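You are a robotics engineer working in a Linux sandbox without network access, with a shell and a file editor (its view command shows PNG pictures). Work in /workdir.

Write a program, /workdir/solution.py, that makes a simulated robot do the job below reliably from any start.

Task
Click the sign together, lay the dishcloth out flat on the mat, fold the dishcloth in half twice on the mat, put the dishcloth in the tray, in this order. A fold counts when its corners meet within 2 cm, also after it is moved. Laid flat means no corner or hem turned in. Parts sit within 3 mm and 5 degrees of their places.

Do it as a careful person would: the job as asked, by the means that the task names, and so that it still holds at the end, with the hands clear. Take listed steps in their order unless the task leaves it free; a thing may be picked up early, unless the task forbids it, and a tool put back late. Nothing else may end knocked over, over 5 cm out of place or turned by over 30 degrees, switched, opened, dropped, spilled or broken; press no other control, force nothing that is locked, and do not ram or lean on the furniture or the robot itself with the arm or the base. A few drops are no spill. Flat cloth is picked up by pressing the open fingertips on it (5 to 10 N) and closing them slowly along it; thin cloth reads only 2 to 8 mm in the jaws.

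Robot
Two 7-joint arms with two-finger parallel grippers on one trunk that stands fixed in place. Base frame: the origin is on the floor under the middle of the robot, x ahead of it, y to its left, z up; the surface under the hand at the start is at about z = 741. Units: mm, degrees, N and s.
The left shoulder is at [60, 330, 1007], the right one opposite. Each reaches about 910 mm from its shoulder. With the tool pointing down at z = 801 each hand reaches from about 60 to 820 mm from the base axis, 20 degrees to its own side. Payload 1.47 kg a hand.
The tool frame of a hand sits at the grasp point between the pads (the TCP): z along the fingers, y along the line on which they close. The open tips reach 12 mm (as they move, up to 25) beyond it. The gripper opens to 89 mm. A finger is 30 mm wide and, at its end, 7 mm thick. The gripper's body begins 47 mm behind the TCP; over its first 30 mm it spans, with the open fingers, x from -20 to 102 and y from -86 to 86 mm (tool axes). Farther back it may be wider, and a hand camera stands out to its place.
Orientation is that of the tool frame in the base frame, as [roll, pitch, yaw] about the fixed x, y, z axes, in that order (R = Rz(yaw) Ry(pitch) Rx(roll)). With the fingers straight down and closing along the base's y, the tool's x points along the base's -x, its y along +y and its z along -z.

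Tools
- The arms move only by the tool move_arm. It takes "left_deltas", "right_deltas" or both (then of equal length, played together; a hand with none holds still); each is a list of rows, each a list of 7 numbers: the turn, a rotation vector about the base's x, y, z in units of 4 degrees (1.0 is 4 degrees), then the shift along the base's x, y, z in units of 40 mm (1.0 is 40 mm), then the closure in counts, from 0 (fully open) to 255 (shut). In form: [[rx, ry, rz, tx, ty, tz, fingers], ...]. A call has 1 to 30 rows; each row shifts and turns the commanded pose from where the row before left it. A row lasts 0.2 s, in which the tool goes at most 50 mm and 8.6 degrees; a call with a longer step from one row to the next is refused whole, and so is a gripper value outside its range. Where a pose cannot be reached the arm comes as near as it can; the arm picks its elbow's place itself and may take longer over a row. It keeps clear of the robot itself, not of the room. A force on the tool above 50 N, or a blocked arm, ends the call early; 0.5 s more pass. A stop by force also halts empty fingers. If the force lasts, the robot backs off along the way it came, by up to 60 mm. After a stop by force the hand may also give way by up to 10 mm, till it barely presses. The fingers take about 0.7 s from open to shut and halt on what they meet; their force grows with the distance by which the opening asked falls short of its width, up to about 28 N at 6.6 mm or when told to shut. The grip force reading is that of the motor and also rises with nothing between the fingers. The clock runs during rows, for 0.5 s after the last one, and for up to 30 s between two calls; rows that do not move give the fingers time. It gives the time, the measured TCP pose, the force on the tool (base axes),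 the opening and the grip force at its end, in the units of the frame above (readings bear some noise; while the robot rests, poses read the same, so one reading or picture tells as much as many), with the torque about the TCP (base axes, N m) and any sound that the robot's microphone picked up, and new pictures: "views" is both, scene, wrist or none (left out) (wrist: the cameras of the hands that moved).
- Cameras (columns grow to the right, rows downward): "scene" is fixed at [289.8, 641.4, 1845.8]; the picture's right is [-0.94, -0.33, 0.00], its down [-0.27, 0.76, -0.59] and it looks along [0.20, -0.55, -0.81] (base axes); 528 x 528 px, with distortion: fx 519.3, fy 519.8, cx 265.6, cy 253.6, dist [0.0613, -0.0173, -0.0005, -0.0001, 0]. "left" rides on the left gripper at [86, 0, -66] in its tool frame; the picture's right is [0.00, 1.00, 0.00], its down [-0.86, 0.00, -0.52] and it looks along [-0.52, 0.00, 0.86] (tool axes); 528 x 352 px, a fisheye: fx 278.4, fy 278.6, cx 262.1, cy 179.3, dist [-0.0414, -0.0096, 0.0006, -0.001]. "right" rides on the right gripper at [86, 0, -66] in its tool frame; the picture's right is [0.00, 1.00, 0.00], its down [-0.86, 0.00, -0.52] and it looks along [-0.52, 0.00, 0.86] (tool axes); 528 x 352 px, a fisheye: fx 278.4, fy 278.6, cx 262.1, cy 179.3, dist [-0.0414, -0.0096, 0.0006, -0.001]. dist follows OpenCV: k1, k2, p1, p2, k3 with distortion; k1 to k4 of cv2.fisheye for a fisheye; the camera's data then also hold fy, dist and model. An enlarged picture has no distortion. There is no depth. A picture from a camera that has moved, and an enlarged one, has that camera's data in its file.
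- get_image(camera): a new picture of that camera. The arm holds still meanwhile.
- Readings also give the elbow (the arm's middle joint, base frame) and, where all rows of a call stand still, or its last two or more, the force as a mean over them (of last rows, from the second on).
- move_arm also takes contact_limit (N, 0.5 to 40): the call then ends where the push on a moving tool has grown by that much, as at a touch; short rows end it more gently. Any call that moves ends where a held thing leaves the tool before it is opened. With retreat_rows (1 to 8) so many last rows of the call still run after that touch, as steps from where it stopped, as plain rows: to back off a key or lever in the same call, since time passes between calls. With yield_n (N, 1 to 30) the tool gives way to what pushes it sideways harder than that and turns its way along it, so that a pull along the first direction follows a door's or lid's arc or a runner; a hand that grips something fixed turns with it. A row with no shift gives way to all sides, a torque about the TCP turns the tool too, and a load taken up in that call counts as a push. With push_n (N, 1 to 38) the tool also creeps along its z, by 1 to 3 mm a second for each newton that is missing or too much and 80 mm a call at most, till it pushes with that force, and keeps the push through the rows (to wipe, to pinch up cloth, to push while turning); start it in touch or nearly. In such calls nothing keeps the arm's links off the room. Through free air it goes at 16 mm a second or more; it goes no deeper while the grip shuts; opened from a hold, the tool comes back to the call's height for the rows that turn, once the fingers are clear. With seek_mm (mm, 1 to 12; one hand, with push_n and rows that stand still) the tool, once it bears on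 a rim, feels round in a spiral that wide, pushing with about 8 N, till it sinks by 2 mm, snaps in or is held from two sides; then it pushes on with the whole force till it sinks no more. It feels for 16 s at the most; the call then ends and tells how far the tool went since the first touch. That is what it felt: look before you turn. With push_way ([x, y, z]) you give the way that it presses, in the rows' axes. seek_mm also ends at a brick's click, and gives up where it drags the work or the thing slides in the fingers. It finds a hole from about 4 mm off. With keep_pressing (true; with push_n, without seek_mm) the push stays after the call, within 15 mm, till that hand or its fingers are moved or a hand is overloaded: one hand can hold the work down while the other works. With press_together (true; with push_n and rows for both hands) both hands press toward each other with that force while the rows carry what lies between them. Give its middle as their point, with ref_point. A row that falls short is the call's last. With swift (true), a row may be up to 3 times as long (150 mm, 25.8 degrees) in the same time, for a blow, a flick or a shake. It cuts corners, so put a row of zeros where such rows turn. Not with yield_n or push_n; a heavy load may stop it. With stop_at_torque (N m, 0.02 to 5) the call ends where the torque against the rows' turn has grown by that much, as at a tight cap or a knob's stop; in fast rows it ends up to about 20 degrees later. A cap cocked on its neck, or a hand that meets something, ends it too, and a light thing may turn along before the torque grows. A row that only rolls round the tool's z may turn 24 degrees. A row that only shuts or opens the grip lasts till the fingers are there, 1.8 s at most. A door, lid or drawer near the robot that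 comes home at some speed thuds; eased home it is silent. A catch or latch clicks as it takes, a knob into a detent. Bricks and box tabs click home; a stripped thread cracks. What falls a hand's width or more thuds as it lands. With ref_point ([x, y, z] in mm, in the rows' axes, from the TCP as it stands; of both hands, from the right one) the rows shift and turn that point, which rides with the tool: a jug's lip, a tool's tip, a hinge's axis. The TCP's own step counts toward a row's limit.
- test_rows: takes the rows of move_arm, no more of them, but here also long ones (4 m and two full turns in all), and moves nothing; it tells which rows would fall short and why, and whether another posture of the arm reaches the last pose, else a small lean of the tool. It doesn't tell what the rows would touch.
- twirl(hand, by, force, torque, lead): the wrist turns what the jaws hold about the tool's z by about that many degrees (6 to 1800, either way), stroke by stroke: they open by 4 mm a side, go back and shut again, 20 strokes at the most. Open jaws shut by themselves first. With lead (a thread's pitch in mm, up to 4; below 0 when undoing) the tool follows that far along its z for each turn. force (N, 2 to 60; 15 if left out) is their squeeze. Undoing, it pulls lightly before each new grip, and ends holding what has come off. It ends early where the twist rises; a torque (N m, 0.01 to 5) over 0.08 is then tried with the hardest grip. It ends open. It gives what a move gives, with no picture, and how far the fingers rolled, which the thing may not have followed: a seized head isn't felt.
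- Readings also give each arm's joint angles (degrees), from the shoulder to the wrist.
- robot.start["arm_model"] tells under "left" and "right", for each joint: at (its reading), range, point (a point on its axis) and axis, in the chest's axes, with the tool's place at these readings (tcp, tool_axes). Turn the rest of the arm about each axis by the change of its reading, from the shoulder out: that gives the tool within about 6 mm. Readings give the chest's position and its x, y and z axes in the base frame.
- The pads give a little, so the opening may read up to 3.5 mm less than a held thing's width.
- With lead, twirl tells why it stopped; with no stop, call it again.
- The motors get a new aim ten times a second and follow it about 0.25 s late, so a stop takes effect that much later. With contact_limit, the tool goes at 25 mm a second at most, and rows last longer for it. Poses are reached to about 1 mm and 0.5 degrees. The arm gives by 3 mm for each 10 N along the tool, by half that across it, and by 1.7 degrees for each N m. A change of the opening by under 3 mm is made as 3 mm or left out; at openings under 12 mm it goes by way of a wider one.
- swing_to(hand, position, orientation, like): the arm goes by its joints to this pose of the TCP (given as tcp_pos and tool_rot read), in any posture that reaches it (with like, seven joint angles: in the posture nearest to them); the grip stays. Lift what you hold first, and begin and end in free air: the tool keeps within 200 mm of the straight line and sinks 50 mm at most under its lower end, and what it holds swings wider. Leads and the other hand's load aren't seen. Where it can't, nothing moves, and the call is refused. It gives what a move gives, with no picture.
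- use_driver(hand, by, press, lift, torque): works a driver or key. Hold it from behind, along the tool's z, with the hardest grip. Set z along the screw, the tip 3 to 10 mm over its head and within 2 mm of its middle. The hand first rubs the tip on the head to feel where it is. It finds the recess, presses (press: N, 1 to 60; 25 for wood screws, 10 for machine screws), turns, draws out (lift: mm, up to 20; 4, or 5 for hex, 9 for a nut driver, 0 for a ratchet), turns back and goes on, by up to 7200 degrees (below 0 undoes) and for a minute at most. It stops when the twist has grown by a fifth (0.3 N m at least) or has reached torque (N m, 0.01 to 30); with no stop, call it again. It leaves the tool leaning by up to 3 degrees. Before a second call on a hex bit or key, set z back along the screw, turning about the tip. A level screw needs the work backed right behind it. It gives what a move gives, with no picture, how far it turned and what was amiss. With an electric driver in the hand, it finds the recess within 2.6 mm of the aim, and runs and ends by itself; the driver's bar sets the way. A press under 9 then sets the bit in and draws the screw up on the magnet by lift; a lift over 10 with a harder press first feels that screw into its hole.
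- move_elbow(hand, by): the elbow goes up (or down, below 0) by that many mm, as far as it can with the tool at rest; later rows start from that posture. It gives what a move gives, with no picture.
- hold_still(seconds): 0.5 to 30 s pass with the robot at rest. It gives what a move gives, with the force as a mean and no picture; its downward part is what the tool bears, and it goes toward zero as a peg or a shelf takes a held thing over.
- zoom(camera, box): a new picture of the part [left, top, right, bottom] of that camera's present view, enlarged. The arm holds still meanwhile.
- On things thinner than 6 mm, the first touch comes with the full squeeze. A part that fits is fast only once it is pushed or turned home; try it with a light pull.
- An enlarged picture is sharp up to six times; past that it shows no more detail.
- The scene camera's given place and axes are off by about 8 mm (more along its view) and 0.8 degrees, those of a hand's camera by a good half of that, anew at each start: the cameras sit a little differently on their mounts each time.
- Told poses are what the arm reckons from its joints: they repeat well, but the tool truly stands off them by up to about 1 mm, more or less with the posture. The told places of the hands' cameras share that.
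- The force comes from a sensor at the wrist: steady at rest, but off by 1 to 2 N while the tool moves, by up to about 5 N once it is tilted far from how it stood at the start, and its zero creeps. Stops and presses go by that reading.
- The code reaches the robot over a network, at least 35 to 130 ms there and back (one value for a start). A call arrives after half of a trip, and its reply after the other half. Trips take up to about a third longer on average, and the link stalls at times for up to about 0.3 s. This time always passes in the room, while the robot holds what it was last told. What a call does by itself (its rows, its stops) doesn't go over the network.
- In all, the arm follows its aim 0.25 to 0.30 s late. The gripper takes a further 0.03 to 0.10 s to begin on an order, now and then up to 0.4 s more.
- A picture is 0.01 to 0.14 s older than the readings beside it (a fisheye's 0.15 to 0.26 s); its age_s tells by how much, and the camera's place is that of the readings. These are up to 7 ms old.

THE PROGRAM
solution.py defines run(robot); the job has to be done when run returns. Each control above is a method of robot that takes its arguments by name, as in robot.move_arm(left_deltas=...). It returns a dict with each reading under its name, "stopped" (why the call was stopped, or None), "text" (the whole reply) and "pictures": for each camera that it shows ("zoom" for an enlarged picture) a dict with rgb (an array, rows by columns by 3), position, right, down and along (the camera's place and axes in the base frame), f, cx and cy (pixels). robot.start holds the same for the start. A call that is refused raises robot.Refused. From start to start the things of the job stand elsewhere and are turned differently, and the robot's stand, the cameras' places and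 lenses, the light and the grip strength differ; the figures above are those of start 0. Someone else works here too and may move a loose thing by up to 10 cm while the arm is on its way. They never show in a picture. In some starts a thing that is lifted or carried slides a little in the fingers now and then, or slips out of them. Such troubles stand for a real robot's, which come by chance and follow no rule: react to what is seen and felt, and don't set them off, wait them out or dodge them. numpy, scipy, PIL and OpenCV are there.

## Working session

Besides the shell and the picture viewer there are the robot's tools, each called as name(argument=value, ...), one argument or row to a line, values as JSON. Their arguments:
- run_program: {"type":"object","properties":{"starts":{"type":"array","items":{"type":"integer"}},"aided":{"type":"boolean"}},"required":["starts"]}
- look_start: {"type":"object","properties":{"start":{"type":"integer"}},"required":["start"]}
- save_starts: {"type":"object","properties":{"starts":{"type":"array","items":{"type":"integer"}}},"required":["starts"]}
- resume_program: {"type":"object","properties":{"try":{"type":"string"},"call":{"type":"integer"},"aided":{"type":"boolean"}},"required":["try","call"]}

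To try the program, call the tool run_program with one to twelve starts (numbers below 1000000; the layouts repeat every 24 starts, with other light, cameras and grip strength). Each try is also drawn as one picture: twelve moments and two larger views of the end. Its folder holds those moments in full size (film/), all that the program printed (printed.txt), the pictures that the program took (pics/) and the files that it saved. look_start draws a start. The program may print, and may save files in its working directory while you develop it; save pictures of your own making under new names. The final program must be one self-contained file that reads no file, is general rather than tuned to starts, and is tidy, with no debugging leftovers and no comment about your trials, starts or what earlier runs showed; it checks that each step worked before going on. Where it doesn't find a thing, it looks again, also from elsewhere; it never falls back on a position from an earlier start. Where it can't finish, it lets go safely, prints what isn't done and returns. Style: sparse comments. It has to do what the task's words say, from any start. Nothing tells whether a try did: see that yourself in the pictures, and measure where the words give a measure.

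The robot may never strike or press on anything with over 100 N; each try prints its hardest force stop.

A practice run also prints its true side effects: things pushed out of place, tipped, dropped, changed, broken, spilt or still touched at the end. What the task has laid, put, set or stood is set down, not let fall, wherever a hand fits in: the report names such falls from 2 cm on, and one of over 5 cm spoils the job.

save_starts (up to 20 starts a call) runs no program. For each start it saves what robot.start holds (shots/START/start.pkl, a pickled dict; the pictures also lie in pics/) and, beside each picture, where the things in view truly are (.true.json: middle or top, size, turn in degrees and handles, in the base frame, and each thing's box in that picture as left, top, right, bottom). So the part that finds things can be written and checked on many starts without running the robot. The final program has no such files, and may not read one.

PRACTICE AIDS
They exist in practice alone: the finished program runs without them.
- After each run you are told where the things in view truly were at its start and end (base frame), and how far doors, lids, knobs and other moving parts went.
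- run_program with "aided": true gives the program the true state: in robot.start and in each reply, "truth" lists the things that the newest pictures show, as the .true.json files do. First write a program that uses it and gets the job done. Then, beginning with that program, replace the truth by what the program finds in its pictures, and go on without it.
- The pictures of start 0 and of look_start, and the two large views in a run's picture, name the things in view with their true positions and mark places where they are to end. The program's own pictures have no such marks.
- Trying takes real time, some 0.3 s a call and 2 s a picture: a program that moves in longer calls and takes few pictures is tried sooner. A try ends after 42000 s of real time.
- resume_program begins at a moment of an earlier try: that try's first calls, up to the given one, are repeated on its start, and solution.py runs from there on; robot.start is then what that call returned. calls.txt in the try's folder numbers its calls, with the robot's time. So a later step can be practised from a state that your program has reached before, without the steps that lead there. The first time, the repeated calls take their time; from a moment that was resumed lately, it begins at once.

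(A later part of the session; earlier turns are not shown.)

```bash
cd /workdir; cat src/h_cloth.py; cat src/f_plan.py; cat mk.sh pk.sh; cat dev/e54.py
```

```text
# ---------------------------------------------------------------- seeing the cloth

OPEN, HALF, QUARTER = (400, 282), (282, 200), (200, 141)
CORNERS = np.array([(-1, -1), (1, -1), (1, 1), (-1, 1)])


class Cloth:
    """The cloth's outline as a rectangle of the given size; x runs along it, to the left or away from the robot."""

    def __init__(self, chart, size):
        fabric, ground = chart.layer("cloth", MAT + 1), sum(chart.layer(shade, MAT + 1) for shade in ("mat", "table", "tray"))
        ground = np.minimum(ground, 1)
        mask = largest(grown(grown(grown(fabric > 0.5, 3), -8), 5))
        self.size, self.area = np.array(size, float), mask.sum() * CELL ** 2
        self.match, self.p, self.yaw = chart.slab(np.float32(mask) - ground, size, range(-44, 136, 4))
        fall = np.dstack(np.gradient(cv2.GaussianBlur(np.float32(mask), (0, 0), 1.5)))
        rim = mask & ~grown(mask, -CELL) & grown(ground > 0.5, 8)
        self.rim = (chart.grid[rim] - unit(fall[rim] + 1e-9) * CELL / 2 - self.p[:2]) @ self.R[:2, :2]
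        self.corners = np.array([self.point(self.corner(signs)) for signs in CORNERS])

    R = property(lambda self: turn(Z, self.yaw))

    @property
    def warp(self):
        """How far the worst corner lies from that of a true rectangle."""
        ideal, seen = (CORNERS * self.size / 2) @ (1, 1j), (self.corners - self.corners.mean(0)) @ (1, 1j, 0)
        return np.abs(seen - ideal * np.exp(1j * np.angle(np.vdot(ideal, seen)))).max()

    def is_neat(self, match=0.88):
        return self.match > match and 0.9 < self.area / self.size.prod() < 1.15

    def point(self, local):
        return at(self.p + self.R[:, :2] @ local, MAT)

    def edge(self, axis, sign, place, reach=40):
        """Where the outline crosses this axis on this side, at a place along the other axis."""
        across, along = self.rim[:, axis], self.rim[:, 1 - axis]
        near = ((np.abs(across - sign * self.size[axis] / 2) < 25) & (np.abs(along - place) < reach)
                & (np.abs(along) < self.size[1 - axis] / 2 - 14))
        if near.sum() < 8:
            return sign * self.size[axis] / 2
        return least_squares(lambda v: v[0] + v[1] * (along[near] - place) - across[near],
                             (np.median(across[near]), 0), loss="soft_l1").x[0]

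    def span(self, place, side):
        """How far the outline reaches to this side, at a place along it."""
        near = (np.abs(self.rim[:, 0] - place) < 15) & (self.rim[:, 1] * side > 40)
        return np.median(self.rim[near, 1]) if near.any() else side * self.size[1] / 2

    def corner(self, signs):
        return np.array([self.edge(axis, signs[axis], signs[1 - axis] * self.size[1 - axis] / 2, 90) for axis in (0, 1)])


def look_down(hand, place):
    """A list with a wide picture of this place from above; it is empty if the hand cannot get there."""
    spots = hand.eye.vantages(place, (0, hand.outward(place)), (31, 40, 50), (400,), 12)
    hand.grip(89)
    for spot in sorted(spots, key=lambda spot: spot[3] + 10 * spot[1][2, 2] + 4 * abs(spot[1][1, 0]))[:2]:
        with contextlib.suppress(Failed):
            hand.go(*spot[:3])
            return [hand.eye.wide()]
    return []


def bare_chart(rig, views, leftmost=np.inf):
    if not views:
        raise Failed("no camera can be brought over the cloth")
    chart = Chart(views, rig.low - 12, np.minimum(rig.high, (np.inf, leftmost)))
    mask_known(rig, chart)
    return chart


def see_cloth(rig, centre, size):
    """Measures the cloth in a picture by each hand."""
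    views = []
    for hand in rig.hands:
        hand.other.park()
        views += look_down(hand, centre + Y * hand.sign * size[0] / 5)
    return Cloth(bare_chart(rig, views), size)


# ---------------------------------------------------------------- laying the cloth out

Stance = collections.namedtuple("Stance", "cost hand track posture bodies")


def stances(hand, tracks, opening, drawbacks=0, marks=7):
    """Those tracks of poses that the arm can follow, the easiest first."""
    marks = np.linspace(0, len(tracks[0]) - 1, marks).astype(int)
    p, R = (np.array([[track[i][k] for track in tracks] for i in marks]) for k in (0, 1))
    first, worst = hand.chain.postures(p[0] + Z * 60, R[0])
    q, bodies = first, []
    for pose in zip(p, R):
        q, strain = hand.chain.solve(*pose, q, relax=6)
        worst = np.maximum(worst, strain)
        bodies.append(hand.body(q, opening))
    bodies = np.stack(bodies, 1)
    gap = hand.rig.clearance(bodies, floor=False).min(1)
    cost = worst + np.maximum(0, 25 - gap) / 3 + drawbacks
    return [Stance(cost[i], hand, tracks[i], first[i], bodies[i]) for i in cost.argsort() if worst[i] < 15 and gap[i] > 4]


def easiest(choices):
    if not choices:
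        raise Failed("the hand cannot reach the cloth")
    return choices[0]


def best_pair(lefts, rights, apart=45):
    """The easiest two stances in which the arms keep apart."""
    for pair in sorted(itertools.product(lefts, rights), key=lambda pair: pair[0].cost + pair[1].cost)[:1500]:
        a, b = (stance.bodies[:, stance.bodies[0, :, 3] > 10] for stance in pair)
        if (norm(a[:, :, None, :3] - b[:, None, :, :3]) - a[:, :, None, 3] - b[:, None, :, 3]).min() > apart:
            return pair
    raise Failed("the hands cannot reach the cloth")


def together(hands, tracks, **options):
    """Plays the tracks to their ends; cloth that merely brushes past open fingers is no reason to stop."""
    rig = hands[0].rig
    while tracks[0]:
        stopped = rig.play(dict(zip(hands, tracks)), **options)
        if stopped and ("left the tool" not in stopped or all(track[0][2] is None and hand.opening == 0
                                                              for hand, track in zip(hands, tracks))):
            raise Failed(stopped)
        tracks = [track[rig.rows_played:] for track in tracks]


def approach(chosen, opening):
    """Brings the hands to just above the beginnings of their tracks."""
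    hands = [stance.hand for stance in chosen]
    order = sorted(chosen, key=lambda stance: stance.hand.sign * stance.track[0][0][1])
    order[0].hand.other.park()
    for stance in order:
        stance.hand.grip(opening)
        stance.hand.go(stance.track[0][0] + Z * 60, stance.track[0][1], stance.posture)
    together(hands, [[(stance.track[0][0] + Z * z, None, None) for z in (40, 22, 10, 5, 5)] for stance in chosen])
    return hands


def rise(hands):
    together(hands, [[(hand.aim_p + Z * z, None, None) for z in (8, 20, 40, 65, 90)] for hand in hands])


def pressings(hand, way, places):
    """Stances for pressing on one of these places of the cloth (along, across, drawback) as it goes its way."""
    tracks, drawbacks = [], []
    for (along, across, drawback), spin, tilt in itertools.product(places, range(0, 360, 45), (0, 22)):
        tips = [at(pose, MAT) + turn(Z, pose[2]) @ (along, across, 0) for pose in way]
        tools = [tool(pose[2] + spin, tilt) for pose in way]
        if min(p[0] for p in tips) > hand.rig.low[0] + 36:
            tracks.append([(p - R[:, 2] * tip(45) + Z * 15 * sin(tilt), R) for p, R in zip(tips, tools)])
            drawbacks.append(drawback + tilt / 3)
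    return stances(hand, tracks, 45, np.array(drawbacks)) if tracks else []


def slide(chosen):
    """Draws the cloth along under the fingertips."""
    hands = approach(chosen, 45)
    press = dict(push_n=6, push_way=[0, 0, -1])
    together(hands, [[(None, None, None)] * 5 for _ in hands], **press)
    together(hands, [[(at(p, stance.hand.aim_p[2]), R, None) for p, R in stance.track] for stance in chosen], **press)
    rise(hands)


def uncover(rig):
    """Draws the cloth back from the parts, as far as it can hang over the table's edge without sliding off."""
    cloth = see_cloth(rig, rig.mat[0] + Y * 350, OPEN)
    report(rig, cloth, 'cover')
    far = (cloth.corners[1] + cloth.corners[2]) / 2
    pull = min(85, far[0] - rig.low[0] - 250)
    if pull > 20 and abs(cloth.yaw) < 40:
        way = np.linspace(at(cloth.p, cloth.yaw), at(cloth.p - X * pull, cloth.yaw), 8)
        choices = []
        for hand in rig.hands:
            sides = hand.sign * np.array([105, 75, 45])
            alongs = (rig.low[0] + 42 + pull - cloth.p[0] + sides * sin(cloth.yaw)) / cos(cloth.yaw)
            choices.append(pressings(hand, way, list(zip(alongs, sides, (0, 2, 5)))))
        slide(best_pair(*choices))


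def way_round(cloth, centre, yaw):
    """Poses (x, y, yaw) that swing the cloth round its far corner, which first draws back from what stands behind."""
    corner = np.array([200, -141, 0])
    start, end = cloth.p + cloth.R @ corner, centre + turn(Z, yaw) @ corner
    way = []
    for t in np.linspace(0, 1, 2 + int((7 * abs(yaw - cloth.yaw) + norm(end - start)) / 18)):
        shares = (min(1, 2.5 * t), t * t, 0) if start[0] > end[0] else (min(1, 2.5 * t), t, 0)
        now = cloth.yaw + (yaw - cloth.yaw) * t
        way.append(at(start + (end - start) * shares - turn(Z, now) @ corner, now))
    return way


def swing_round(rig, cloth, centre, yaw):
    way = way_round(cloth, centre, yaw)
    pair = best_pair(pressings(rig.left, way, [(160, -105, 0), (125, -105, 3), (160, -60, 3)]),
                     pressings(rig.right, way, [(along, -105, along / 15 + 11) for along in range(-155, 30, 20)]))
    dbg('slide', [(float(s.cost.round(1)), fmt((s.track[0][0] - cloth.p) @ cloth.R)) for s in pair])
    slide(pair)


def square_up(rig, cloth, centre, yaw):
    """Draws the two corners of one long edge to their places, which pulls the rest straight."""
    R = turn(Z, yaw)
    misses = CORNERS * OPEN / 2 - ((cloth.corners - centre) @ R)[:, :2]
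    pair = max(((1, 0), (2, 3)), key=lambda pair: sum(norm(misses[i]) + misses[i, 1] * CORNERS[i, 1] for i in pair))
    choices = []
    for hand, i in zip(rig.hands, pair):
        begin = cloth.corners[i] - R[:, :2] @ (CORNERS[i] * 36)
        end = begin + R[:, :2] @ (misses[i] + CORNERS[i] * (2, 0))
        choices.append(pressings(hand, np.linspace(at(begin, yaw), at(end, yaw), 8), [(0, 0, 0)]))
    dbg('square', pair, fmt(misses))
    slide(best_pair(*choices))


def lay_out(rig, place):
    centre, yaw = rig.mat
    hem = centre + np.linspace((-141, -200, 10), (141, -200, 10), 9)
    goal = centre + Y * np.clip(35 - rig.fixtures["tray"][0].distance(hem).min(), 0, 14)
    for _ in range(6):
        cloth = see_cloth(rig, place, OPEN)
        report(rig, cloth, 'open')
        on_mat = (np.abs((cloth.corners - centre) @ turn(Z, yaw))[:, :2] < (160, 226)).all()
        if on_mat and cloth.warp < 7:
            return cloth
        if norm(cloth.p - goal) > 45 or abs(cloth.yaw - yaw - 90) > 12:
            swing_round(rig, cloth, goal, yaw + 90)
        else:
            square_up(rig, cloth, goal, yaw + 90)
        place = centre
    raise Hopeless("the cloth could not be laid out on the mat")


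# ---------------------------------------------------------------- choosing grips

HOVER = 50.0


def compose(pose, local):
    return pose[0] + pose[1] @ local[0], pose[1] @ local[1]


def opening_for(width):
    return float(np.clip(width + 15, 28, 89))


def effort(hand, grips, poses, part=None):
    """How hard each grip is in each pose, infinite if impossible: as the part is taken, or as the given part is held."""
    cost, free = np.full((len(grips), len(poses)), np.inf), []
    for (i, grip), (j, pose) in itertools.product(enumerate(grips), enumerate(poses)):
        p, R = compose(pose, grip.hold if part else grip.take)
        if norm(p - 240 * R[:, 2] - hand.chain.shoulder) > 760 or R[2, 2] > -0.1:
            continue
        balls = hand.shape(p + np.outer((0, 0.4, 1), Z * HOVER), np.tile(R, (3, 1, 1)), opening_for(grip.width))
        above = balls[0, :, 2] - balls[0, :, 3] - TABLE
        gap = hand.rig.clearance(balls, [part], floor=False).min()
        if gap > 2 and above.min() > -1 and above[balls[0, :, 3] > 8].min() > 5:
            free.append((i, j, p, R, max(0, 6 - gap) / 2))
    if free:
        i, j, p, R, tight = map(np.array, zip(*free))
        q, strain = hand.chain.postures(p, R)
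        strain = np.maximum(strain, hand.chain.solve(p + Z * HOVER, R, q, relax=0)[1])
        clear = hand.rig.clearance(hand.chain.links(q), [part]) > 10
        cost[i, j] = np.where((strain < 25) & clear, strain + tight, np.inf)
    return cost


def best_few(hand, grips, cost, count):
    order = np.argsort(cost)[:min(count, np.isfinite(cost).sum())]
    return hand, [grips[i] for i in order], np.array(cost)[order]


def cheapest(ways, poses, part):
    """For each pose, the (cost, hand, grip) that brings the part there best."""
    best = [(np.inf, None, None)] * len(poses)
    for hand, grips, cost in ways:
        total = effort(hand, grips, poses, part) + cost[:, None]
        for j in range(len(poses) if grips else 0):
            if total[:, j].min() < best[j][0]:
                best[j] = total[:, j].min(), hand, grips[total[:, j].argmin()]
    return best


def plan(rig, part, seat, spot):
    """Hand, grip, pose and whether that is the seat; if not, it is a pose on the spot from which the seat is in reach."""
    seats = [(seat[0], seat[1] @ turn(Z, spin)) for spin in part.spins]
    grips = part.grips()
    costs = [(hand, effort(hand, grips, [part.pose])[:, 0] + [grip.drawback for grip in grips]) for hand in rig.hands]
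    firm = [best_few(hand, grips, np.where([grip.firm for grip in grips], cost, np.inf), 20) for hand, cost in costs]
    plans = [(*way, pose, True) for way, pose in zip(cheapest(firm, seats, part), seats)]
    rests = part.rests(spot)
    if min(way[0] for way in plans) > 9 and rests:
        finals = [grip for grip in type(part)(*rests[0]).grips() if grip.firm and grip.drawback < 2]
        onward = [best_few(hand, finals, effort(hand, finals, seats, part).min(1) + [grip.drawback for grip in finals], 4)
                  for hand in rig.hands]
        first = cheapest([best_few(hand, grips, cost, 8) for hand, cost in costs], rests, part)
        for (cost, hand, grip), then, pose in zip(first, cheapest(onward, rests, part), rests):
            plans.append((0.6 * (cost + then[0]) + 5, hand, grip, pose, False))
    best = min(plans, key=lambda way: way[0])
    if best[0] > 60:
        raise Failed(f"no hand can take the {part.name}")
    return best[1:]
#!/bin/bash
cd /workdir; cat src/[a-z]_*.py src/dbg.py dev/$1.py > solution.py
#!/bin/bash
# pk.sh cols glob... : last matching picture(s) of each run
cd /workdir; rm -f tmp/a.png; python3 - "$@" <<'P'
import sys,glob,cv2,numpy as np
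exec(open('tmp/lib.py').read().split('def save')[1].split('def closeups')[0].join(['def save','']))
cols,W,sl,pat=int(sys.argv[1]),int(sys.argv[2]),sys.argv[3],sys.argv[4]; ims=[]
for d in sys.argv[5:]:
    for f in eval('sorted(glob.glob(d+"/pics/"+pat))[%s]'%sl):
        im=np.uint8(255*(cv2.imread(f)[...,::-1]/255)**.8).copy(); cv2.putText(im,d.split('start')[-1]+' '+f.split('/')[-1][:-4],(5,22),0,.7,(255,0,255),2); ims.append(im)
save('a.png',ims,cols,W)
P
def run(robot):
    global QUIET,CAP; QUIET=True; c=CFG; c.update(nextcfg())
    steps=dict(flat=first_fold,strip=second_fold,quarter=into_tray)
    if c.get('stage'): rig=restore(robot,'/workdir/runs/%s/state.pkl'%c['run'])
    else:
        rig=Rig(robot); survey(rig)
        try:
            if c.get('nosign'): fake_sign(rig)
            else: build_sign(rig)
        except (Failed,Hopeless) as why:
            print('SIGN FAILED',why); CAP+=400
            for h in rig.hands: h.held=None; h.grip(60)
            back_off(rig)
        keep(rig); print('sign at #%d'%len(LOG),[fmt(np.array(t['centre'])-rig.mat[0]-(225,100,-741)) for n in ('card frame','offer card','header clip') for t in (truth(rig,n,False) or [])])
    QUIET=False
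    try:
        for k in list(steps)[list(steps).index(c.get('stage','flat')):]: persist(rig,steps[k])
    except (Failed,Hopeless) as why: print('FAILED',why)
    CAP+=50
    for h in rig.hands: h.park()
```

```bash
cd /workdir; cat src/g_sign.py; cat src/e_chart.py
```

```text
# ---------------------------------------------------------------- handling the parts

SEATS = ((Post, Foot, (32, 0, 14)), (Post, Foot, (-32, 0, 14)), (Frame, Foot, (0, 0, 74)),
         (Card, Frame, (0, 0, 17)), (Clip, Card, (0, 0, 50)))


def locate(rig, kind):
    """A loose part of this kind; the table is searched again, and from under the cloth, if none is known."""
    for shift in (0, 60, -60, None):
        for part in sorted(rig.all(kind), key=lambda part: part.fumbled):
            if not part.host:
                if part.confirmed or inspect(rig, part):
                    return part
                rig.parts.remove(part)
        if shift is None:
            raise Hopeless(f"the {kind.__name__.lower()} was not found")
        if shift == 60 or not (shift or rig.dropped):
            uncover(rig)
        rig.doubted = []
        take_stock(rig, list(look_over(rig, shift)), [kind])


def pick(hand, part, grip):
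    p, R = compose(part.pose, grip.take)
    part.confirmed, part.fumbled = False, part.fumbled + 1
    hand.other.park()
    hand.grip(opening_for(grip.width))
    hand.go(p + Z * HOVER, R)
    if settle_on(hand.rig, part, [hand.eye.zoom(part.centre, 130)], 4) < (0.62 if part.fumbled == 1 else 0.42):
        raise Failed(f"the {part.name} has been moved")
    p, R = compose(part.pose, grip.take)
    hand.move(p + Z * 35, R, rest=1)
    hand.play(hand.line(p, step=5), contact_limit=5)
    if hand.p[2] < p[2] + 3:
        hand.grip(0)
    if not -4.5 < hand.width - grip.width < 2.5 or hand.width < 0.3:
        hand.grip(opening_for(grip.width))
        hand.move(hand.aim_p + Z * HOVER)
        raise Failed(f"the {part.name} was not gripped")
    R = hand.R @ grip.hold[1].T
    part.place(hand.p - R @ grip.hold[0], R, holder=hand)
    hand.held, hand.squeezed = part, float(hand.width)
    hand.move(hand.aim_p + Z * 18, step=4)
    hand.move(hand.aim_p + Z * (HOVER - 18), step=12)


def still_held(hand):
    if hand.width < hand.squeezed - min(2, hand.squeezed / 2):
        part, hand.held, hand.rig.dropped = hand.held, None, True
        hand.rig.parts.remove(part)
        raise Failed(f"the {part.name} slipped out of the fingers")


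def tool_for(hand, pose):
    """The pose of the tool that brings the held part to this pose."""
    p, R = hand.held.local
    return pose[0] - pose[1] @ R.T @ p, pose[1] @ R.T


def let_go(hand, pose, host=None):
    hand.grip(opening_for(hand.squeezed))
    part, hand.held = hand.held, None
    part.place(*pose, host=host)
    top = max(piece[:, 2].max() for piece in part.pieces())
    hand.move(at(hand.aim_p, max(hand.aim_p[2] + HOVER, top + 40)), step=12)


def set_down(hand, pose):
    p, R = tool_for(hand, pose)
    hand.go(p + Z * HOVER, R)
    still_held(hand)
    hand.move(p + Z * 14)
    hand.play(hand.line(p - Z * 3, step=3), contact_limit=2.5)
    let_go(hand, pose)


def watch(hand, point):
    """Brings the other camera to look at the point along this hand's closing line; returns the cameras that see it."""
    watcher = hand.other
    watcher.grip(89)
    spots = watcher.eye.vantages(point, watcher.outward(point) + np.arange(-60, 61, 20), (50, 65, 78), (270, 340), 8)
    arm = hand.body(hand.q[None], hand.width)[0]
    arm = arm[arm[:, 3] > 10]

    def drawback(spot):
        camera = spot[0] + spot[1] @ watcher.eye.place
        line = np.linspace(camera, point, 12)[:-1, None]
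        gap = (norm(line - arm[:, :3]) - arm[:, 3]).min()
        return (spot[3] + 12 * (1 - abs(unit(point - camera) @ hand.R[:, 1])) + max(0, 30 - gap) / 4
                + max(0, 45 - watcher.room(spot[2][None], 89)[0]) / 4)

    for spot in sorted(spots, key=drawback)[:3]:
        try:
            watcher.go(*spot[:3])
            return [hand.eye, watcher.eye]
        except Failed:
            continue
    return [hand.eye]


def sight_in(hand, eyes, foot, host):
    """Measures the held part and the sign with both cameras."""
    rig, part = hand.rig, hand.held
    views = [eye.zoom(part.centre, 140) for eye in eyes]
    if measure(rig, part, views, (4, 0.5, 4), (0.3, 4, 0.3), axes=hand.R) < 0.6:
        if measure(rig, part, views, (10, 0.5, 10), (0.5, 15, 0.5), (20, 16, 12, 8, 5, 3, 2, 1, 0.6), hand.R) < 0.42:
            raise Failed(f"the {part.name} is not seen in the fingers")
    views = [eye.zoom((foot.centre + host.centre) / 2, 170 + host.p[2] - TABLE) for eye in eyes]
    if settle_on(rig, foot, views, 6) < 0.35:
        raise Failed("the foot has been moved")
    if host is not foot:
        views = [eye.zoom(host.centre, 140) for eye in eyes]
        measure(rig, host, views, (0.7, 0.7, 0.7), (0.7, 0.3, 0.5), (3, 2, 1, 0.6), host.R)


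def click_in(hand, foot, host, seat):
    """Fits the held part into its seat, which is given in the host's frame."""
    part = hand.held
    p, R = tool_for(hand, compose(host.pose, seat))
    hand.other.park()
    hand.go(p + Z * HOVER, R)
    still_held(hand)
    eyes = watch(hand, (part.centre + compose(host.pose, seat)[0]) / 2)
    sight_in(hand, eyes, foot, host)
    pose = compose(host.pose, seat)
    p, R = tool_for(hand, pose)
    for along, across in ((0, 0), (0, 1), (0, -1), (1.3, 0), (-1.3, 0), (0, 2), (0, -2)):
        hand.home_in(p + host.R @ (along, across, 0) + Z * (part.travel + 5), R)
        zero = hand.force
        hand.play(hand.line(hand.aim_p - Z * (part.travel + 6), step=2), contact_limit=3)
        dbg(part.name, along, across, 'left', hand.p - p, hand.force)
        if hand.p[2] > p[2] + part.resists:
            bear_down(hand, zero, 6, p[2])
            dbg('  pushed', hand.p - p, hand.force)
        if hand.p[2] < p[2] + part.resists:
            break
    else:
        raise Failed(f"the {part.name} does not go in")
    home = bear_down(hand, zero, part.takes, p[2] - 5)
    let_go(hand, pose, host)
    if not home:
        press_home(hand.rig, part)


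def bear_down(hand, zero, limit, lowest):
    """Pushes straight down till a click is heard or the limit is reached, then eases off; tells whether it got so far.

    Under load the arm gives outward and pitches, which would jam the part; each step takes that back.
    """
    p, R, aim_R, home = hand.p, hand.R, hand.aim_R, False
    way = -Z - 0.27 * heading(hand.outward(p))
    for _ in range(20):
        sideways = at(0.3 * (hand.force - zero) + (p - hand.p) * (0.3 if hand.held else 1), 0)
        step = (hand.aim_p + min(3.5, limit / 3) * way + sideways, R @ hand.R.T @ hand.aim_R, None)
        stopped = hand.play([step, (None, None, None)])
        dbg2('     ', (hand.p - p).round(1), (hand.force - zero).round(1), stopped or '', 'snap' if 'snap' in hand.rig.reading['text'] else '')
        home = "snap" in hand.rig.reading["text"] or (hand.force - zero)[2] > limit
        if home or stopped or hand.p[2] < lowest:
            break
    hand.play(hand.line(hand.p, aim_R, rows=4))
    return home


def press_home(rig, part):
    """Presses on the part from above with the shut fingertips, or with their lower edge where the tool has to lean."""
    top, lift, ways = part.p + part.R[:, 2] * part.crown, Z * (part.height - part.crown + 30), []
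    tilts = np.repeat((0, 15, 30), 4)
    tools = np.array([tool(bearing(part.R[:, 0]) + spin, tilt) for spin, tilt in zip(itertools.cycle((0, 90, 180, 270)), tilts)])
    places = top - tools[:, :, 2] * tip(0) + tools[:, :, 0] * 14 * (tilts > 0)[:, None]
    for hand in rig.hands:
        q, strain = hand.chain.postures(places, tools)
        strain = np.maximum(strain, hand.chain.solve(places + lift, tools, q, relax=0)[1])
        cost = strain + tilts / 5 + 100 * (hand.room(q, 0, [other for other in rig.parts if other.host], alone=True) < 5)
        cost += 50 * (part.crown < part.height) * (np.abs(tools[:, :, 0] @ part.R[:, 0]) > 0.5) * (tilts > 0)
        ways.append((cost.min(), hand, places[cost.argmin()], tools[cost.argmin()]))
    _, hand, p, R = min(ways, key=lambda way: way[0])
    hand.other.park()
    hand.grip(0)
    hand.go(p + lift, R)
    hand.home_in(p + Z * 14, R)
    zero = hand.force
    hand.play(hand.line(hand.aim_p - Z * 17, step=3), contact_limit=3)
    dbg('press left', hand.p - p, hand.side, round(np.degrees(np.arccos(-R[2, 2]))))
    home = bear_down(hand, zero, 38, p[2] - 6)
    hand.move(p + lift)
    return home


def proudness(rig, part):
    """How far a fitted part stands above its seat; None if it is not seen there."""
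    foot, seat = rig.all(Foot)[0], part.local
    hands = sorted(rig.hands, key=lambda hand: norm(part.p - hand.chain.shoulder))
    for hand in hands:
        spots = hand.eye.vantages(part.centre, hand.outward(part.p) + np.arange(-40, 41, 20), (50, 65), (260,), alone=True)
        for spot in sorted(spots, key=lambda spot: spot[3] + 6 * abs(spot[1][:, 0] @ foot.R[:, 0]) - 4 * spot[1][2, 2])[:1]:
            hand.other.park()
            hand.grip(89)
            hand.go(*spot[:3])
            views = [hand.eye.zoom((part.centre + foot.centre) / 2, 150 + part.p[2] - TABLE)]
            rig.parts.remove(part)
            settle_on(rig, foot, views, 4)
            rig.parts.append(part)
            support = measure(rig, part, views, (0.7, 0.5, 5), (0.5, 1.5, 0.5), axes=part.R)
            proud, part.local = part.local[0][2] - seat[0][2], seat
            dbg('check', part.name, round(support, 2), round(proud, 1))
            if support > 0.5:
                return proud
    return None


def back_off(rig):
    """Takes both hands up and away from whatever they are close to."""
    for hand in rig.hands:
        hand.aim_p, hand.aim_R = hand.p, hand.R
        if hand.held is None and hand.opening < 20:
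            hand.grip(45)
        if hand.room(hand.q[None], hand.width, alone=True)[0] < 25:
            hand.play(hand.line(hand.p + Z * 60, step=12))


def free_spot(rig):
    spots = np.array([rig.mat[0] + (dx, dy, 0) for dx in (0, -70, 60) for dy in (-40, -130, 40)])
    return spots[np.minimum(rig.clearance(np.c_[spots, np.zeros(len(spots))][:, None], floor=False), 130).argmax()]


def make_sure(rig, part):
    """Looks at a fitted part and presses it home if it stands proud."""
    for _ in range(3):
        proud = proudness(rig, part)
        if proud is None:
            rig.parts.remove(part)
            rig.dropped = True
            raise Failed(f"the {part.name} is not in its place")
        if proud < 2:
            return
        press_home(rig, part)
    raise Hopeless(f"the {part.name} does not go home")


def mount(rig, kind, host, place):
    """Gets one part into its place on the host, picking up from wherever a failed attempt has left off."""
    foot, seat, troubles = rig.all(Foot)[0], (np.array(place, float), np.eye(3)), 0
    for _ in range(10):
        hand = next((hand for hand in rig.hands if hand.held), None)
        fitted = [part for part in rig.all(kind) if part.host and norm(part.local[0] - place) < 10]
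        try:
            if fitted:
                return make_sure(rig, fitted[0])
            if hand:
                still_held(hand)
                if not inspect(rig, foot):
                    raise Failed("the foot was not found")
                if troubles % 2 == 0 and hand.held.rests(foot.p):
                    put_aside(hand)
                    continue
            else:
                part = locate(rig, kind)
                hand, grip, pose, final = plan(rig, part, compose(host.pose, seat), free_spot(rig))
                dbg('PLAN', part.name, hand.side, final)
                pick(hand, part, grip)
                if not final:
                    set_down(hand, pose)
                    continue
                seat = seat[0], host.R.T @ pose[1]
            click_in(hand, foot, host, seat)
        except Failed as why:
            print(f"Trying again: {why}.")
            troubles += 1
            back_off(rig)
    raise Hopeless(f"the {kind.__name__.lower()} could not be fitted")


def put_aside(hand):
    """Sets the held part down on the mat in the way that suits the arm best."""
    part = hand.held
    rests = part.rests(free_spot(hand.rig))
    rests += [(p, R @ turn(Z, spin)) for p, R in rests for spin in part.spins if type(part) is Post]
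    hold = (-part.local[1].T @ part.local[0], part.local[1].T)
    hand.held = None
    cost = effort(hand, [Grip(hold, hold, hand.squeezed, True, 0)], rests, part)[0]
    hand.held = part
    if not np.isfinite(cost.min()):
        raise Failed(f"the {part.name} cannot be set down")
    hand.other.park()
    set_down(hand, rests[cost.argmin()])


def build_sign(rig):
    for kind, host, place in SEATS:
        mount(rig, kind, next(part for part in rig.all(host) if host is Foot or part.host), place)


# ---------------------------------------------------------------- finding things

# Ranges of log R/G, log B/G and log G, each less the table's own.
SHADES = {
    "table": ((-0.09, 0.06), (-0.10, 0.20), (-1.2, 0.5)),
    "mat": ((0.04, 0.135), (-0.32, -0.19), (-0.3, 0.55)),
    "tray": ((-0.12, 0.055), (-0.45, -0.17), (0.2, 2)),
    "paper": ((0.11, 0.25), (-0.30, -0.12), (0.05, 2)),
    "black": ((0.08, 0.26), (-0.25, -0.09), (-1.5, -0.1)),
    "steel": ((0.09, 0.24), (-0.225, -0.08), (0.0, 2)),
    "red": ((0.62, 3), (-0.45, 0.05), (-1.5, 0.3)),
    "yellow": ((0.1, 0.55), (-3, -0.58), (-1, 2)),
    "brown": ((0.27, 0.62), (-0.95, -0.37), (-0.9, 0.6)),
    "cloth": ((0.145, 3), (-0.37, -0.19), (-1.3, 2)),
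}
CELL = 2.0
KIT = ((Foot, 1), (Card, 1), (Clip, 1), (Frame, 1), (Post, 2))
OUTLOOKS = {"left": ((430, 400), (640, 420), (640, 140)), "right": ((640, -60), (640, -350), (440, -130))}


def shades(view):
    """The picture's colours less those of the table, which is the bluest large thing in it."""
    r, g, b = np.log(cv2.GaussianBlur(view.rgb, (0, 0), 0.9) + 4).transpose(2, 0, 1)
    colours = np.stack([r - g, b - g, g], -1)
    lit = colours[g > np.percentile(g, 90) - 1.3]
    blueness = lit[:, 1] - lit[:, 0]
    mode = np.percentile(blueness, 96)
    for _ in range(3):
        mode = np.median(blueness[np.abs(blueness - mode) < 0.08])
    return colours - np.median(lit[np.abs(blueness - mode) < 0.08], 0)


def grown(mask, mm):
    """The mask grown by so many millimetres, or shrunk if below zero."""
    if mm < 0:
        return ~grown(~mask, -mm)
    return cv2.distanceTransform(np.uint8(~mask), cv2.DIST_L2, 5) <= mm / CELL


def largest(mask):
    _, labels, stats, _ = cv2.connectedComponentsWithStats(np.uint8(mask))
    return labels == 1 + stats[1:, 4].argmax() if len(stats) > 1 else mask


def footprint(pieces, half):
    mask = np.zeros((2 * half + 1, 2 * half + 1), np.uint8)
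    for piece in pieces:
        cv2.fillConvexPoly(mask, cv2.convexHull(np.int32((piece[:, 1::-1] / CELL + half) * 16)), 1, shift=4)
    return mask > 0


def share(layer, mask):
    """The mean of a layer under a mask, for each place of the mask."""
    return cv2.filter2D(layer, -1, np.float32(mask) / mask.sum(), borderType=cv2.BORDER_CONSTANT)


class Chart:
    """The table seen from above, put together from wide pictures."""

    def __init__(self, views, low=(130, -720), high=(1030, 800)):
        self.views = views
        self.grid = np.stack(np.meshgrid(*(np.arange(a, a + (b - a) // (4 * CELL) * 4 * CELL - 1, CELL) for a, b in zip(low[:2], high[:2])), indexing="ij"), -1)
        self.colours = [shades(view) for view in views]
        self.free = [~own_hand(view, 5 if view.mount.any() else 16) & (colours[..., 2] > -1.7)
                     for view, colours in zip(views, self.colours)]

    def cover(self, pieces, margin=5):
        """Leaves out whatever these pieces account for."""
        self.free = [free & ~stencil(view, pieces, margin) for view, free in zip(self.views, self.free)]

    def layer(self, shade, z):
        """For each cell at this height, how far the pictures show this shade there; steep views count most."""
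        coarse = cv2.resize(self.grid, None, fx=0.25, fy=0.25)
        points = np.dstack([coarse, np.full(coarse.shape[:2], z)])
        low, high = np.transpose(SHADES[shade])
        shown, seen = 0, 0.02
        for view, colours, free in zip(self.views, self.colours, self.free):
            pixels, weight = (cv2.resize(np.float32(values), self.grid.shape[1::-1])
                              for values in (view.project(points), unit(view.origin - points)[..., 2] ** 6))
            match = ((colours > low) & (colours < high)).all(-1) & free
            both = cv2.remap(np.float32(np.dstack([match, free])), pixels, None, cv2.INTER_LINEAR)
            shown, seen = shown + both[..., 0] * weight, seen + both[..., 1] * weight
        return shown / seen

    def best(self, score, yaws):
        """The best value, place and yaw of a map that is made for each yaw."""
        found = []
        for yaw in yaws:
            values = score(turn(Z, yaw))
            cell = np.unravel_index(values.argmax(), values.shape)
            found.append((values[cell], at(self.grid[cell], TABLE), yaw))
        return max(found, key=lambda way: way[0])

    def slab(self, evidence, size, yaws):
        piece = block((-size[0] / 2, size[0] / 2), (-size[1] / 2, size[1] / 2), (0,))

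        def score(R):
            return share(evidence, footprint([piece @ R.T], int(norm(piece[0]) / CELL) + 2))

        return self.best(score, self.best(score, yaws)[2] + np.arange(-2, 2.1, 0.5))

    def find(self, kind, allowed):
        found = [(self.spot(kind, R, allowed), handicap) for R, handicap in kind.lies]
        return max(found, key=lambda way: way[0][0] - way[1])[0]

    def spot(self, kind, R, allowed):
        """Score and pose of the likeliest part of this kind that lies in orientation R, at any yaw."""
        model = kind(Z * 0, R)
        pieces = placed(model.solid, -model.centre, R)
        floor, top = np.vstack(pieces)[:, 2].min(), np.vstack(pieces)[:, 2].max()
        cuts = [(self.layer(kind.shade, round(TABLE + kind.raised + (top - floor) * level)),
                 [piece * kind.core for piece in pieces if piece[:, 2].min() <= floor + (top - floor) * level <= piece[:, 2].max()])
                for level in kind.levels]
        clutter = 0.5 * self.layer("cloth", 741) + self.layer("brown", 750) if kind is Post else 0

        def score(spin):
            masks = [footprint(placed(cut, 0, spin), 44) for _, cut in cuts]
            around = grown(masks[0], 20) & ~grown(masks[0], 10)
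            inside = np.mean([share(layer, mask) for (layer, _), mask in zip(cuts, masks)], 0)
            return (inside - share(0.7 * cuts[0][0] + clutter, around)) * allowed

        value, p, yaw = self.best(score, range(0, 360 if kind is Frame else 180, 10))
        return value, (p + Z * (kind.raised - floor) - turn(Z, yaw) @ model.centre, turn(Z, yaw) @ R)


def look_over(rig, shift=0):
    """Wide pictures of the whole table, each with the camera that took it."""
    views = {}
    for hand in rig.hands:
        hand.other.park()
        hand.grip(89)
        for place in OUTLOOKS[hand.side]:
            place = at(place, TABLE) + shift * Y - abs(shift) * X
            R = tool(0 if place[0] > 560 else hand.outward(place), 31)
            hand.go(hand.eye.pose(place, R, 390), R)
            views[hand.eye.wide()] = hand.eye
    return views


def find_furniture(rig, chart):
    """Places the table's edges, the mat, the leaflet and the carton."""
    table, paper = chart.layer("table", 741), chart.layer("paper", 741)
    rig.low, rig.high = np.percentile(chart.grid[grown(grown(table > 0.5, -8), 8)], (0.05, 99.95), axis=0)
    sure, p, yaw = chart.slab(chart.layer("mat", 741) - table, (330, 460), range(-16, 17, 4))
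    rig.mat = at(p, MAT), yaw

    def foot_line(R):
        bands = ([block((0, 24), (-210, 210), (0,))], [block((-20, 0), (-210, 210), (0,))],
                 [block((0, 24), (212 * s, 240 * s), (0,)) for s in (1, -1)])
        return sum(share(layer, footprint(placed(band, 0, R), 130)) for layer, band in zip((paper, table, table / 2), bands))

    upright, p, yaw = chart.best(foot_line, range(-40, 41, 2))
    if sure < 0.5 or upright < 1.5:
        raise Failed("the mat and the leaflet are not in sight")
    R = turn(Z, yaw)
    rig.fixtures = {"leaflet": [Box(p + R @ (96 + 46 * s, 0, 133), R @ turn(Y, -19 * s), (12, 424, 284)) for s in (1, -1)]}
    brown = largest(grown(grown(chart.layer("brown", 810) > 0.5, -25), 25))
    if brown.any():
        middle, size, yaw = cv2.minAreaRect(np.float32(chart.grid[brown]))
        rig.fixtures["carton"] = [Box(at(middle, TABLE + 58), turn(Z, yaw), (*np.maximum(np.add(size, 30), 200), 116))]


def find_tray(rig, chart):
    evidence = chart.layer("tray", 803) - chart.layer("table", 803) - chart.layer("mat", 803)
    sure, p, yaw = chart.slab(evidence, (406, 274), range(-90, 90, 4))
    if sure < 0.35:
        raise Failed("the tray is not in sight")
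    rig.fixtures["tray"] = [Box(p + Z * 32, turn(Z, yaw), (412, 280, 64))]


def mask_known(rig, chart, sought=None):
    """Covers all that is known in the pictures and returns the cells in which a part could be."""
    lettering = Box(rig.mat[0] - heading(rig.mat[1]) * 141, turn(Z, rig.mat[1]), (16, 120, 1))
    for view, free in zip(chart.views, chart.free):
        ground = view.onto(np.indices(view.size).T, TABLE)[..., :2]
        free &= ((ground > rig.low + 10) & (ground < rig.high - 10)).all(-1)
    for box in itertools.chain([lettering], *(boxes for name, boxes in rig.fixtures.items()
                                              if name != "block" or type(sought) is not Card)):
        chart.cover([box.lattice()], 4)
    for part in rig.parts:
        if not part.stands_on(sought):
            chart.cover(part.pieces(), 2)
    allowed = ((chart.grid > rig.low + 25) & (chart.grid < rig.high - 25)).all(-1)
    return allowed & (rig.fixtures["leaflet"][0].distance(np.dstack([chart.grid, np.full(allowed.shape, TABLE)])) > 4)


def find_parts(rig, views):
    """Adds the parts that are not accounted for, leaving out places where a closer look has shown nothing."""
    chart = Chart(views, rig.low, rig.high)
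    free = mask_known(rig, chart) * np.clip(1.25 - norm(chart.grid - rig.mat[0][:2]) / 1500, 0, 1)
    for kind, count in KIT:
        allowed = free.copy()
        for part in rig.doubted:
            allowed *= (norm(chart.grid - part.centre[:2]) > 30) | (type(part) is not kind)
        for _ in range(count - len(rig.all(kind))):
            sure, pose = chart.find(kind, allowed)
            if sure > 0.33:
                rig.parts.append(kind(*pose))
                chart.cover(rig.parts[-1].pieces(), 6)


def settle_on(rig, part, views, reach):
    """Fits a part that rests on the table; returns the share of its outline that the pictures confirm."""
    lean, rise = 3 if part.name == "card" else 0, 0.3 if views[0].mount.any() else 5
    return measure(rig, part, views, (reach, reach, rise), (lean, 0, reach),
                   [r for r in (12, 8, 5, 3, 2, 1, 0.6) if r <= 1.5 * reach], turn(Z, bearing(part.R[:, 0])))


def recognise(rig, part, eye):
    """Searches for the part around its last place and measures it."""
    kind, before = type(part), part.pose
    chart = Chart([eye.wide()], part.centre - 170, part.centre + 170)
    nearness = np.clip(1.1 - norm(chart.grid - part.centre[:2]) / 400, 0, 1)
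    sure, (p, R) = chart.find(kind, mask_known(rig, chart, part) * nearness)
    if sure < 0.25:
        return False
    sighting = kind(p, R @ turn(Z, 180) if kind is Foot and R[:, 0] @ part.R[:, 0] < 0 else R)
    view, fits = eye.zoom(sighting.centre, 170), []
    for guess in sighting.guesses():
        part.place(*guess)
        fits.append((settle_on(rig, part, [view], 6), part.pose))
    support, pose = max(fits, key=lambda way: way[0])
    part.confirmed = support > (0.8 if kind is Post and sighting.upright else 0.63)
    part.place(*(pose if part.confirmed else before))
    if part.confirmed and kind is Card:
        rig.fixtures["block"] = [Box(at(part.p, TABLE + 10), turn(Z, bearing(part.R[:, 0])), (76, 28, 20))]
    return part.confirmed


def inspect(rig, part):
    """Looks at a part from close by, from several places if need be; tells whether it is there."""
    hands = sorted((hand for hand in rig.hands if not hand.held), key=lambda hand: norm(part.p - hand.chain.shoulder))
    tried = []
    for hand in hands:
        spots = hand.eye.vantages(part.centre, hand.outward(part.p) + np.arange(-70, 71, 35), (20, 35, 50), (250,), alone=True)

        def drawback(spot):
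            ray = unit(part.centre - spot[0] - spot[1] @ hand.eye.place)
            return (spot[3] + 8 * (1 + ray[2]) + 12 * abs(abs(ray @ part.R[:, 1]) - part.facing)
                    + sum(max(0, 40 - norm(turn_between(R, spot[1]))) for R in tried) / 4)

        for _ in range(min(len(spots), 3 - len(tried))):
            spot = min(spots, key=drawback)
            tried.append(spot[1])
            hand.other.park()
            hand.grip(89)
            hand.go(*spot[:3])
            if recognise(rig, part, hand.eye):
                return True
    return False


def take_stock(rig, views, kinds):
    """Finds parts in the wide pictures and keeps those of these kinds only if a closer look bears them out."""
    for _ in range(4):
        find_parts(rig, views)
        wrong = [part for kind in kinds for part in rig.all(kind) if not (part.host or part.confirmed or inspect(rig, part))]
        rig.doubted += wrong
        rig.parts = [part for part in rig.parts if part not in wrong]
        if not wrong:
            return


def survey(rig):
    """Charts the table and calibrates both cameras on the sign's foot."""
    views = {}
    for shift in (0, 60, -60):
        views.update(look_over(rig, shift))
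        try:
            chart = Chart(list(views))
            find_furniture(rig, chart)
            find_tray(rig, chart)
            take_stock(rig, list(views), [Foot])
            for foot, hand in itertools.product(rig.all(Foot), rig.hands):
                if not hand.eye.calibrated:
                    calibrate(hand, foot)
        except Failed as why:
            print(f"Looking again: {why}.")
        if all(hand.eye.calibrated for hand in rig.hands):
            break
        rig.parts, rig.doubted = [], []
    else:
        raise Failed("the things on the table were not found")
    chart = Chart([view.mounted(eye.mount) for view, eye in views.items()])
    find_furniture(rig, chart)
    find_tray(rig, chart)
    rig.parts = rig.all(Foot)
    take_stock(rig, chart.views, [kind for kind, _ in KIT])
```

```bash
cd /workdir; ls runs | tail -20; ls runs/121_start73 runs/121_start73/pics; cat runs/121_start73/log.txt
```

```text
120_start76
120_start77
120_start78
120_start79
120_start80
120_start81
120_start82
120_start83
121_start72
121_start73
121_start74
121_start75
121_start76
121_start77
121_start78
121_start79
121_start80
121_start81
121_start82
121_start83
runs/121_start73:
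calls.txt
film
film.png
log.txt
pics
printed.txt
solution.py
state.pkl

runs/121_start73/pics:
000_left.json
000_left.png
000_right.json
000_right.png
000_scene.json
000_scene.png
006_left.json
006_left.png
013_right.json
013_right.png
014_scene.json
014_scene.png
033_left.json
033_left.png
039_right.json
039_right.png
040_scene.json
040_scene.png
054_scene.json
054_scene.png
067_left.json
067_left.png
075_right.json
075_right.png
076_scene.json
076_scene.png
092_zoom.json
092_zoom.png
093_zoom.json
093_zoom.png
095_scene.json
095_scene.png
107_left.json
107_left.png
114_right.json
114_right.png
115_scene.json
115_scene.png
116_zoom.json
116_zoom.png
128_scene.json
128_scene.png
130_scene.json
130_scene.png
132_scene.json
132_scene.png
133_zoom.json
133_zoom.png
135_scene.json
135_scene.png
143_right.json
143_right.png
147_right.json
147_right.png
148_scene.json
148_scene.png
149_zoom.json
149_zoom.png
#12 open [[-216,494,-5],[-219,212,-3],[182,202,0],[186,477,0]]
#12 open m0.88 a0.90 yaw -2 at [-12,344] warp 11 err 8
#12 slide [(1.0, '[160,-105,24]'), (3.7, '[-115,-105,24]')]
#32 open [[132,-199,1],[-150,-194,1],[-133,207,1],[145,201,1]]
#32 open m0.94 a0.97 yaw 88 at [2,8] warp 5 err 4
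#32 flat
#41 pinch [2.8, 2.5]
#43 up [-8,7] [-4,-1] [2.8, 2.5]
#60 strip [[61,-184,1],[51,-183,1],[57,95,1],[60,98,3]]
#60 strip m0.93 a0.96 yaw 90 top-bottom [-1,-10] [3,-3]
#71 pinch [7.1, 3.7]
#76 up [[-9,-8],[4,-1],[-3,-8]] S16 [3.7, 3.7]
#93 quarter [[67,93,3],[54,109,2],[49,111,3],[54,112,6]]
#93 quarter m0.94 a0.98 yaw -2 [[-13,-16],[5,2],[0,3]] SPREAD 25
#94 way 15.4 [-0.03  0.21 -0.98]
#99 lever 16.7 aim 3.6 roll 5.09 [449.  -13.7 767. ] [-4.2 -3.  12. ] 38.4
#100 lever 14.3 aim 3.6 roll 4.64 [449.  -13.8 767. ] [-2.7 -1.6 10. ] 38.1
#101 lever 7.6 aim 3.6 roll 4.27 [449.  -13.6 766.8] [-3.4 -1.8 11.9] 38.1
#102 lever 5.9 aim 3.6 roll 4.14 [449.  -13.6 766.9] [-2.8 -1.4 10.1] 38.1
#104 scoop 7.8 5.6
#107 a 27.0
#109 b 27.0 5.6
#112 c 30.0
#124 tray [[106,-317,6],[87,-306,6],[79,-306,8],[80,-306,10]]
#124 tray m0.96 a1.01 yaw 17 [[-15,-16],[8,2],[7,2]] SPREAD 29
```

```bash
cd /workdir; ./pk.sh 4 1600 ":" "*_zoom.png" runs/121_start73 runs/121_start77 runs/121_start72; ls runs/121_start72/pics/*zoom.png
```

```text
runs/121_start72/pics/091_zoom.png
runs/121_start72/pics/092_zoom.png
runs/121_start72/pics/114_zoom.png
```

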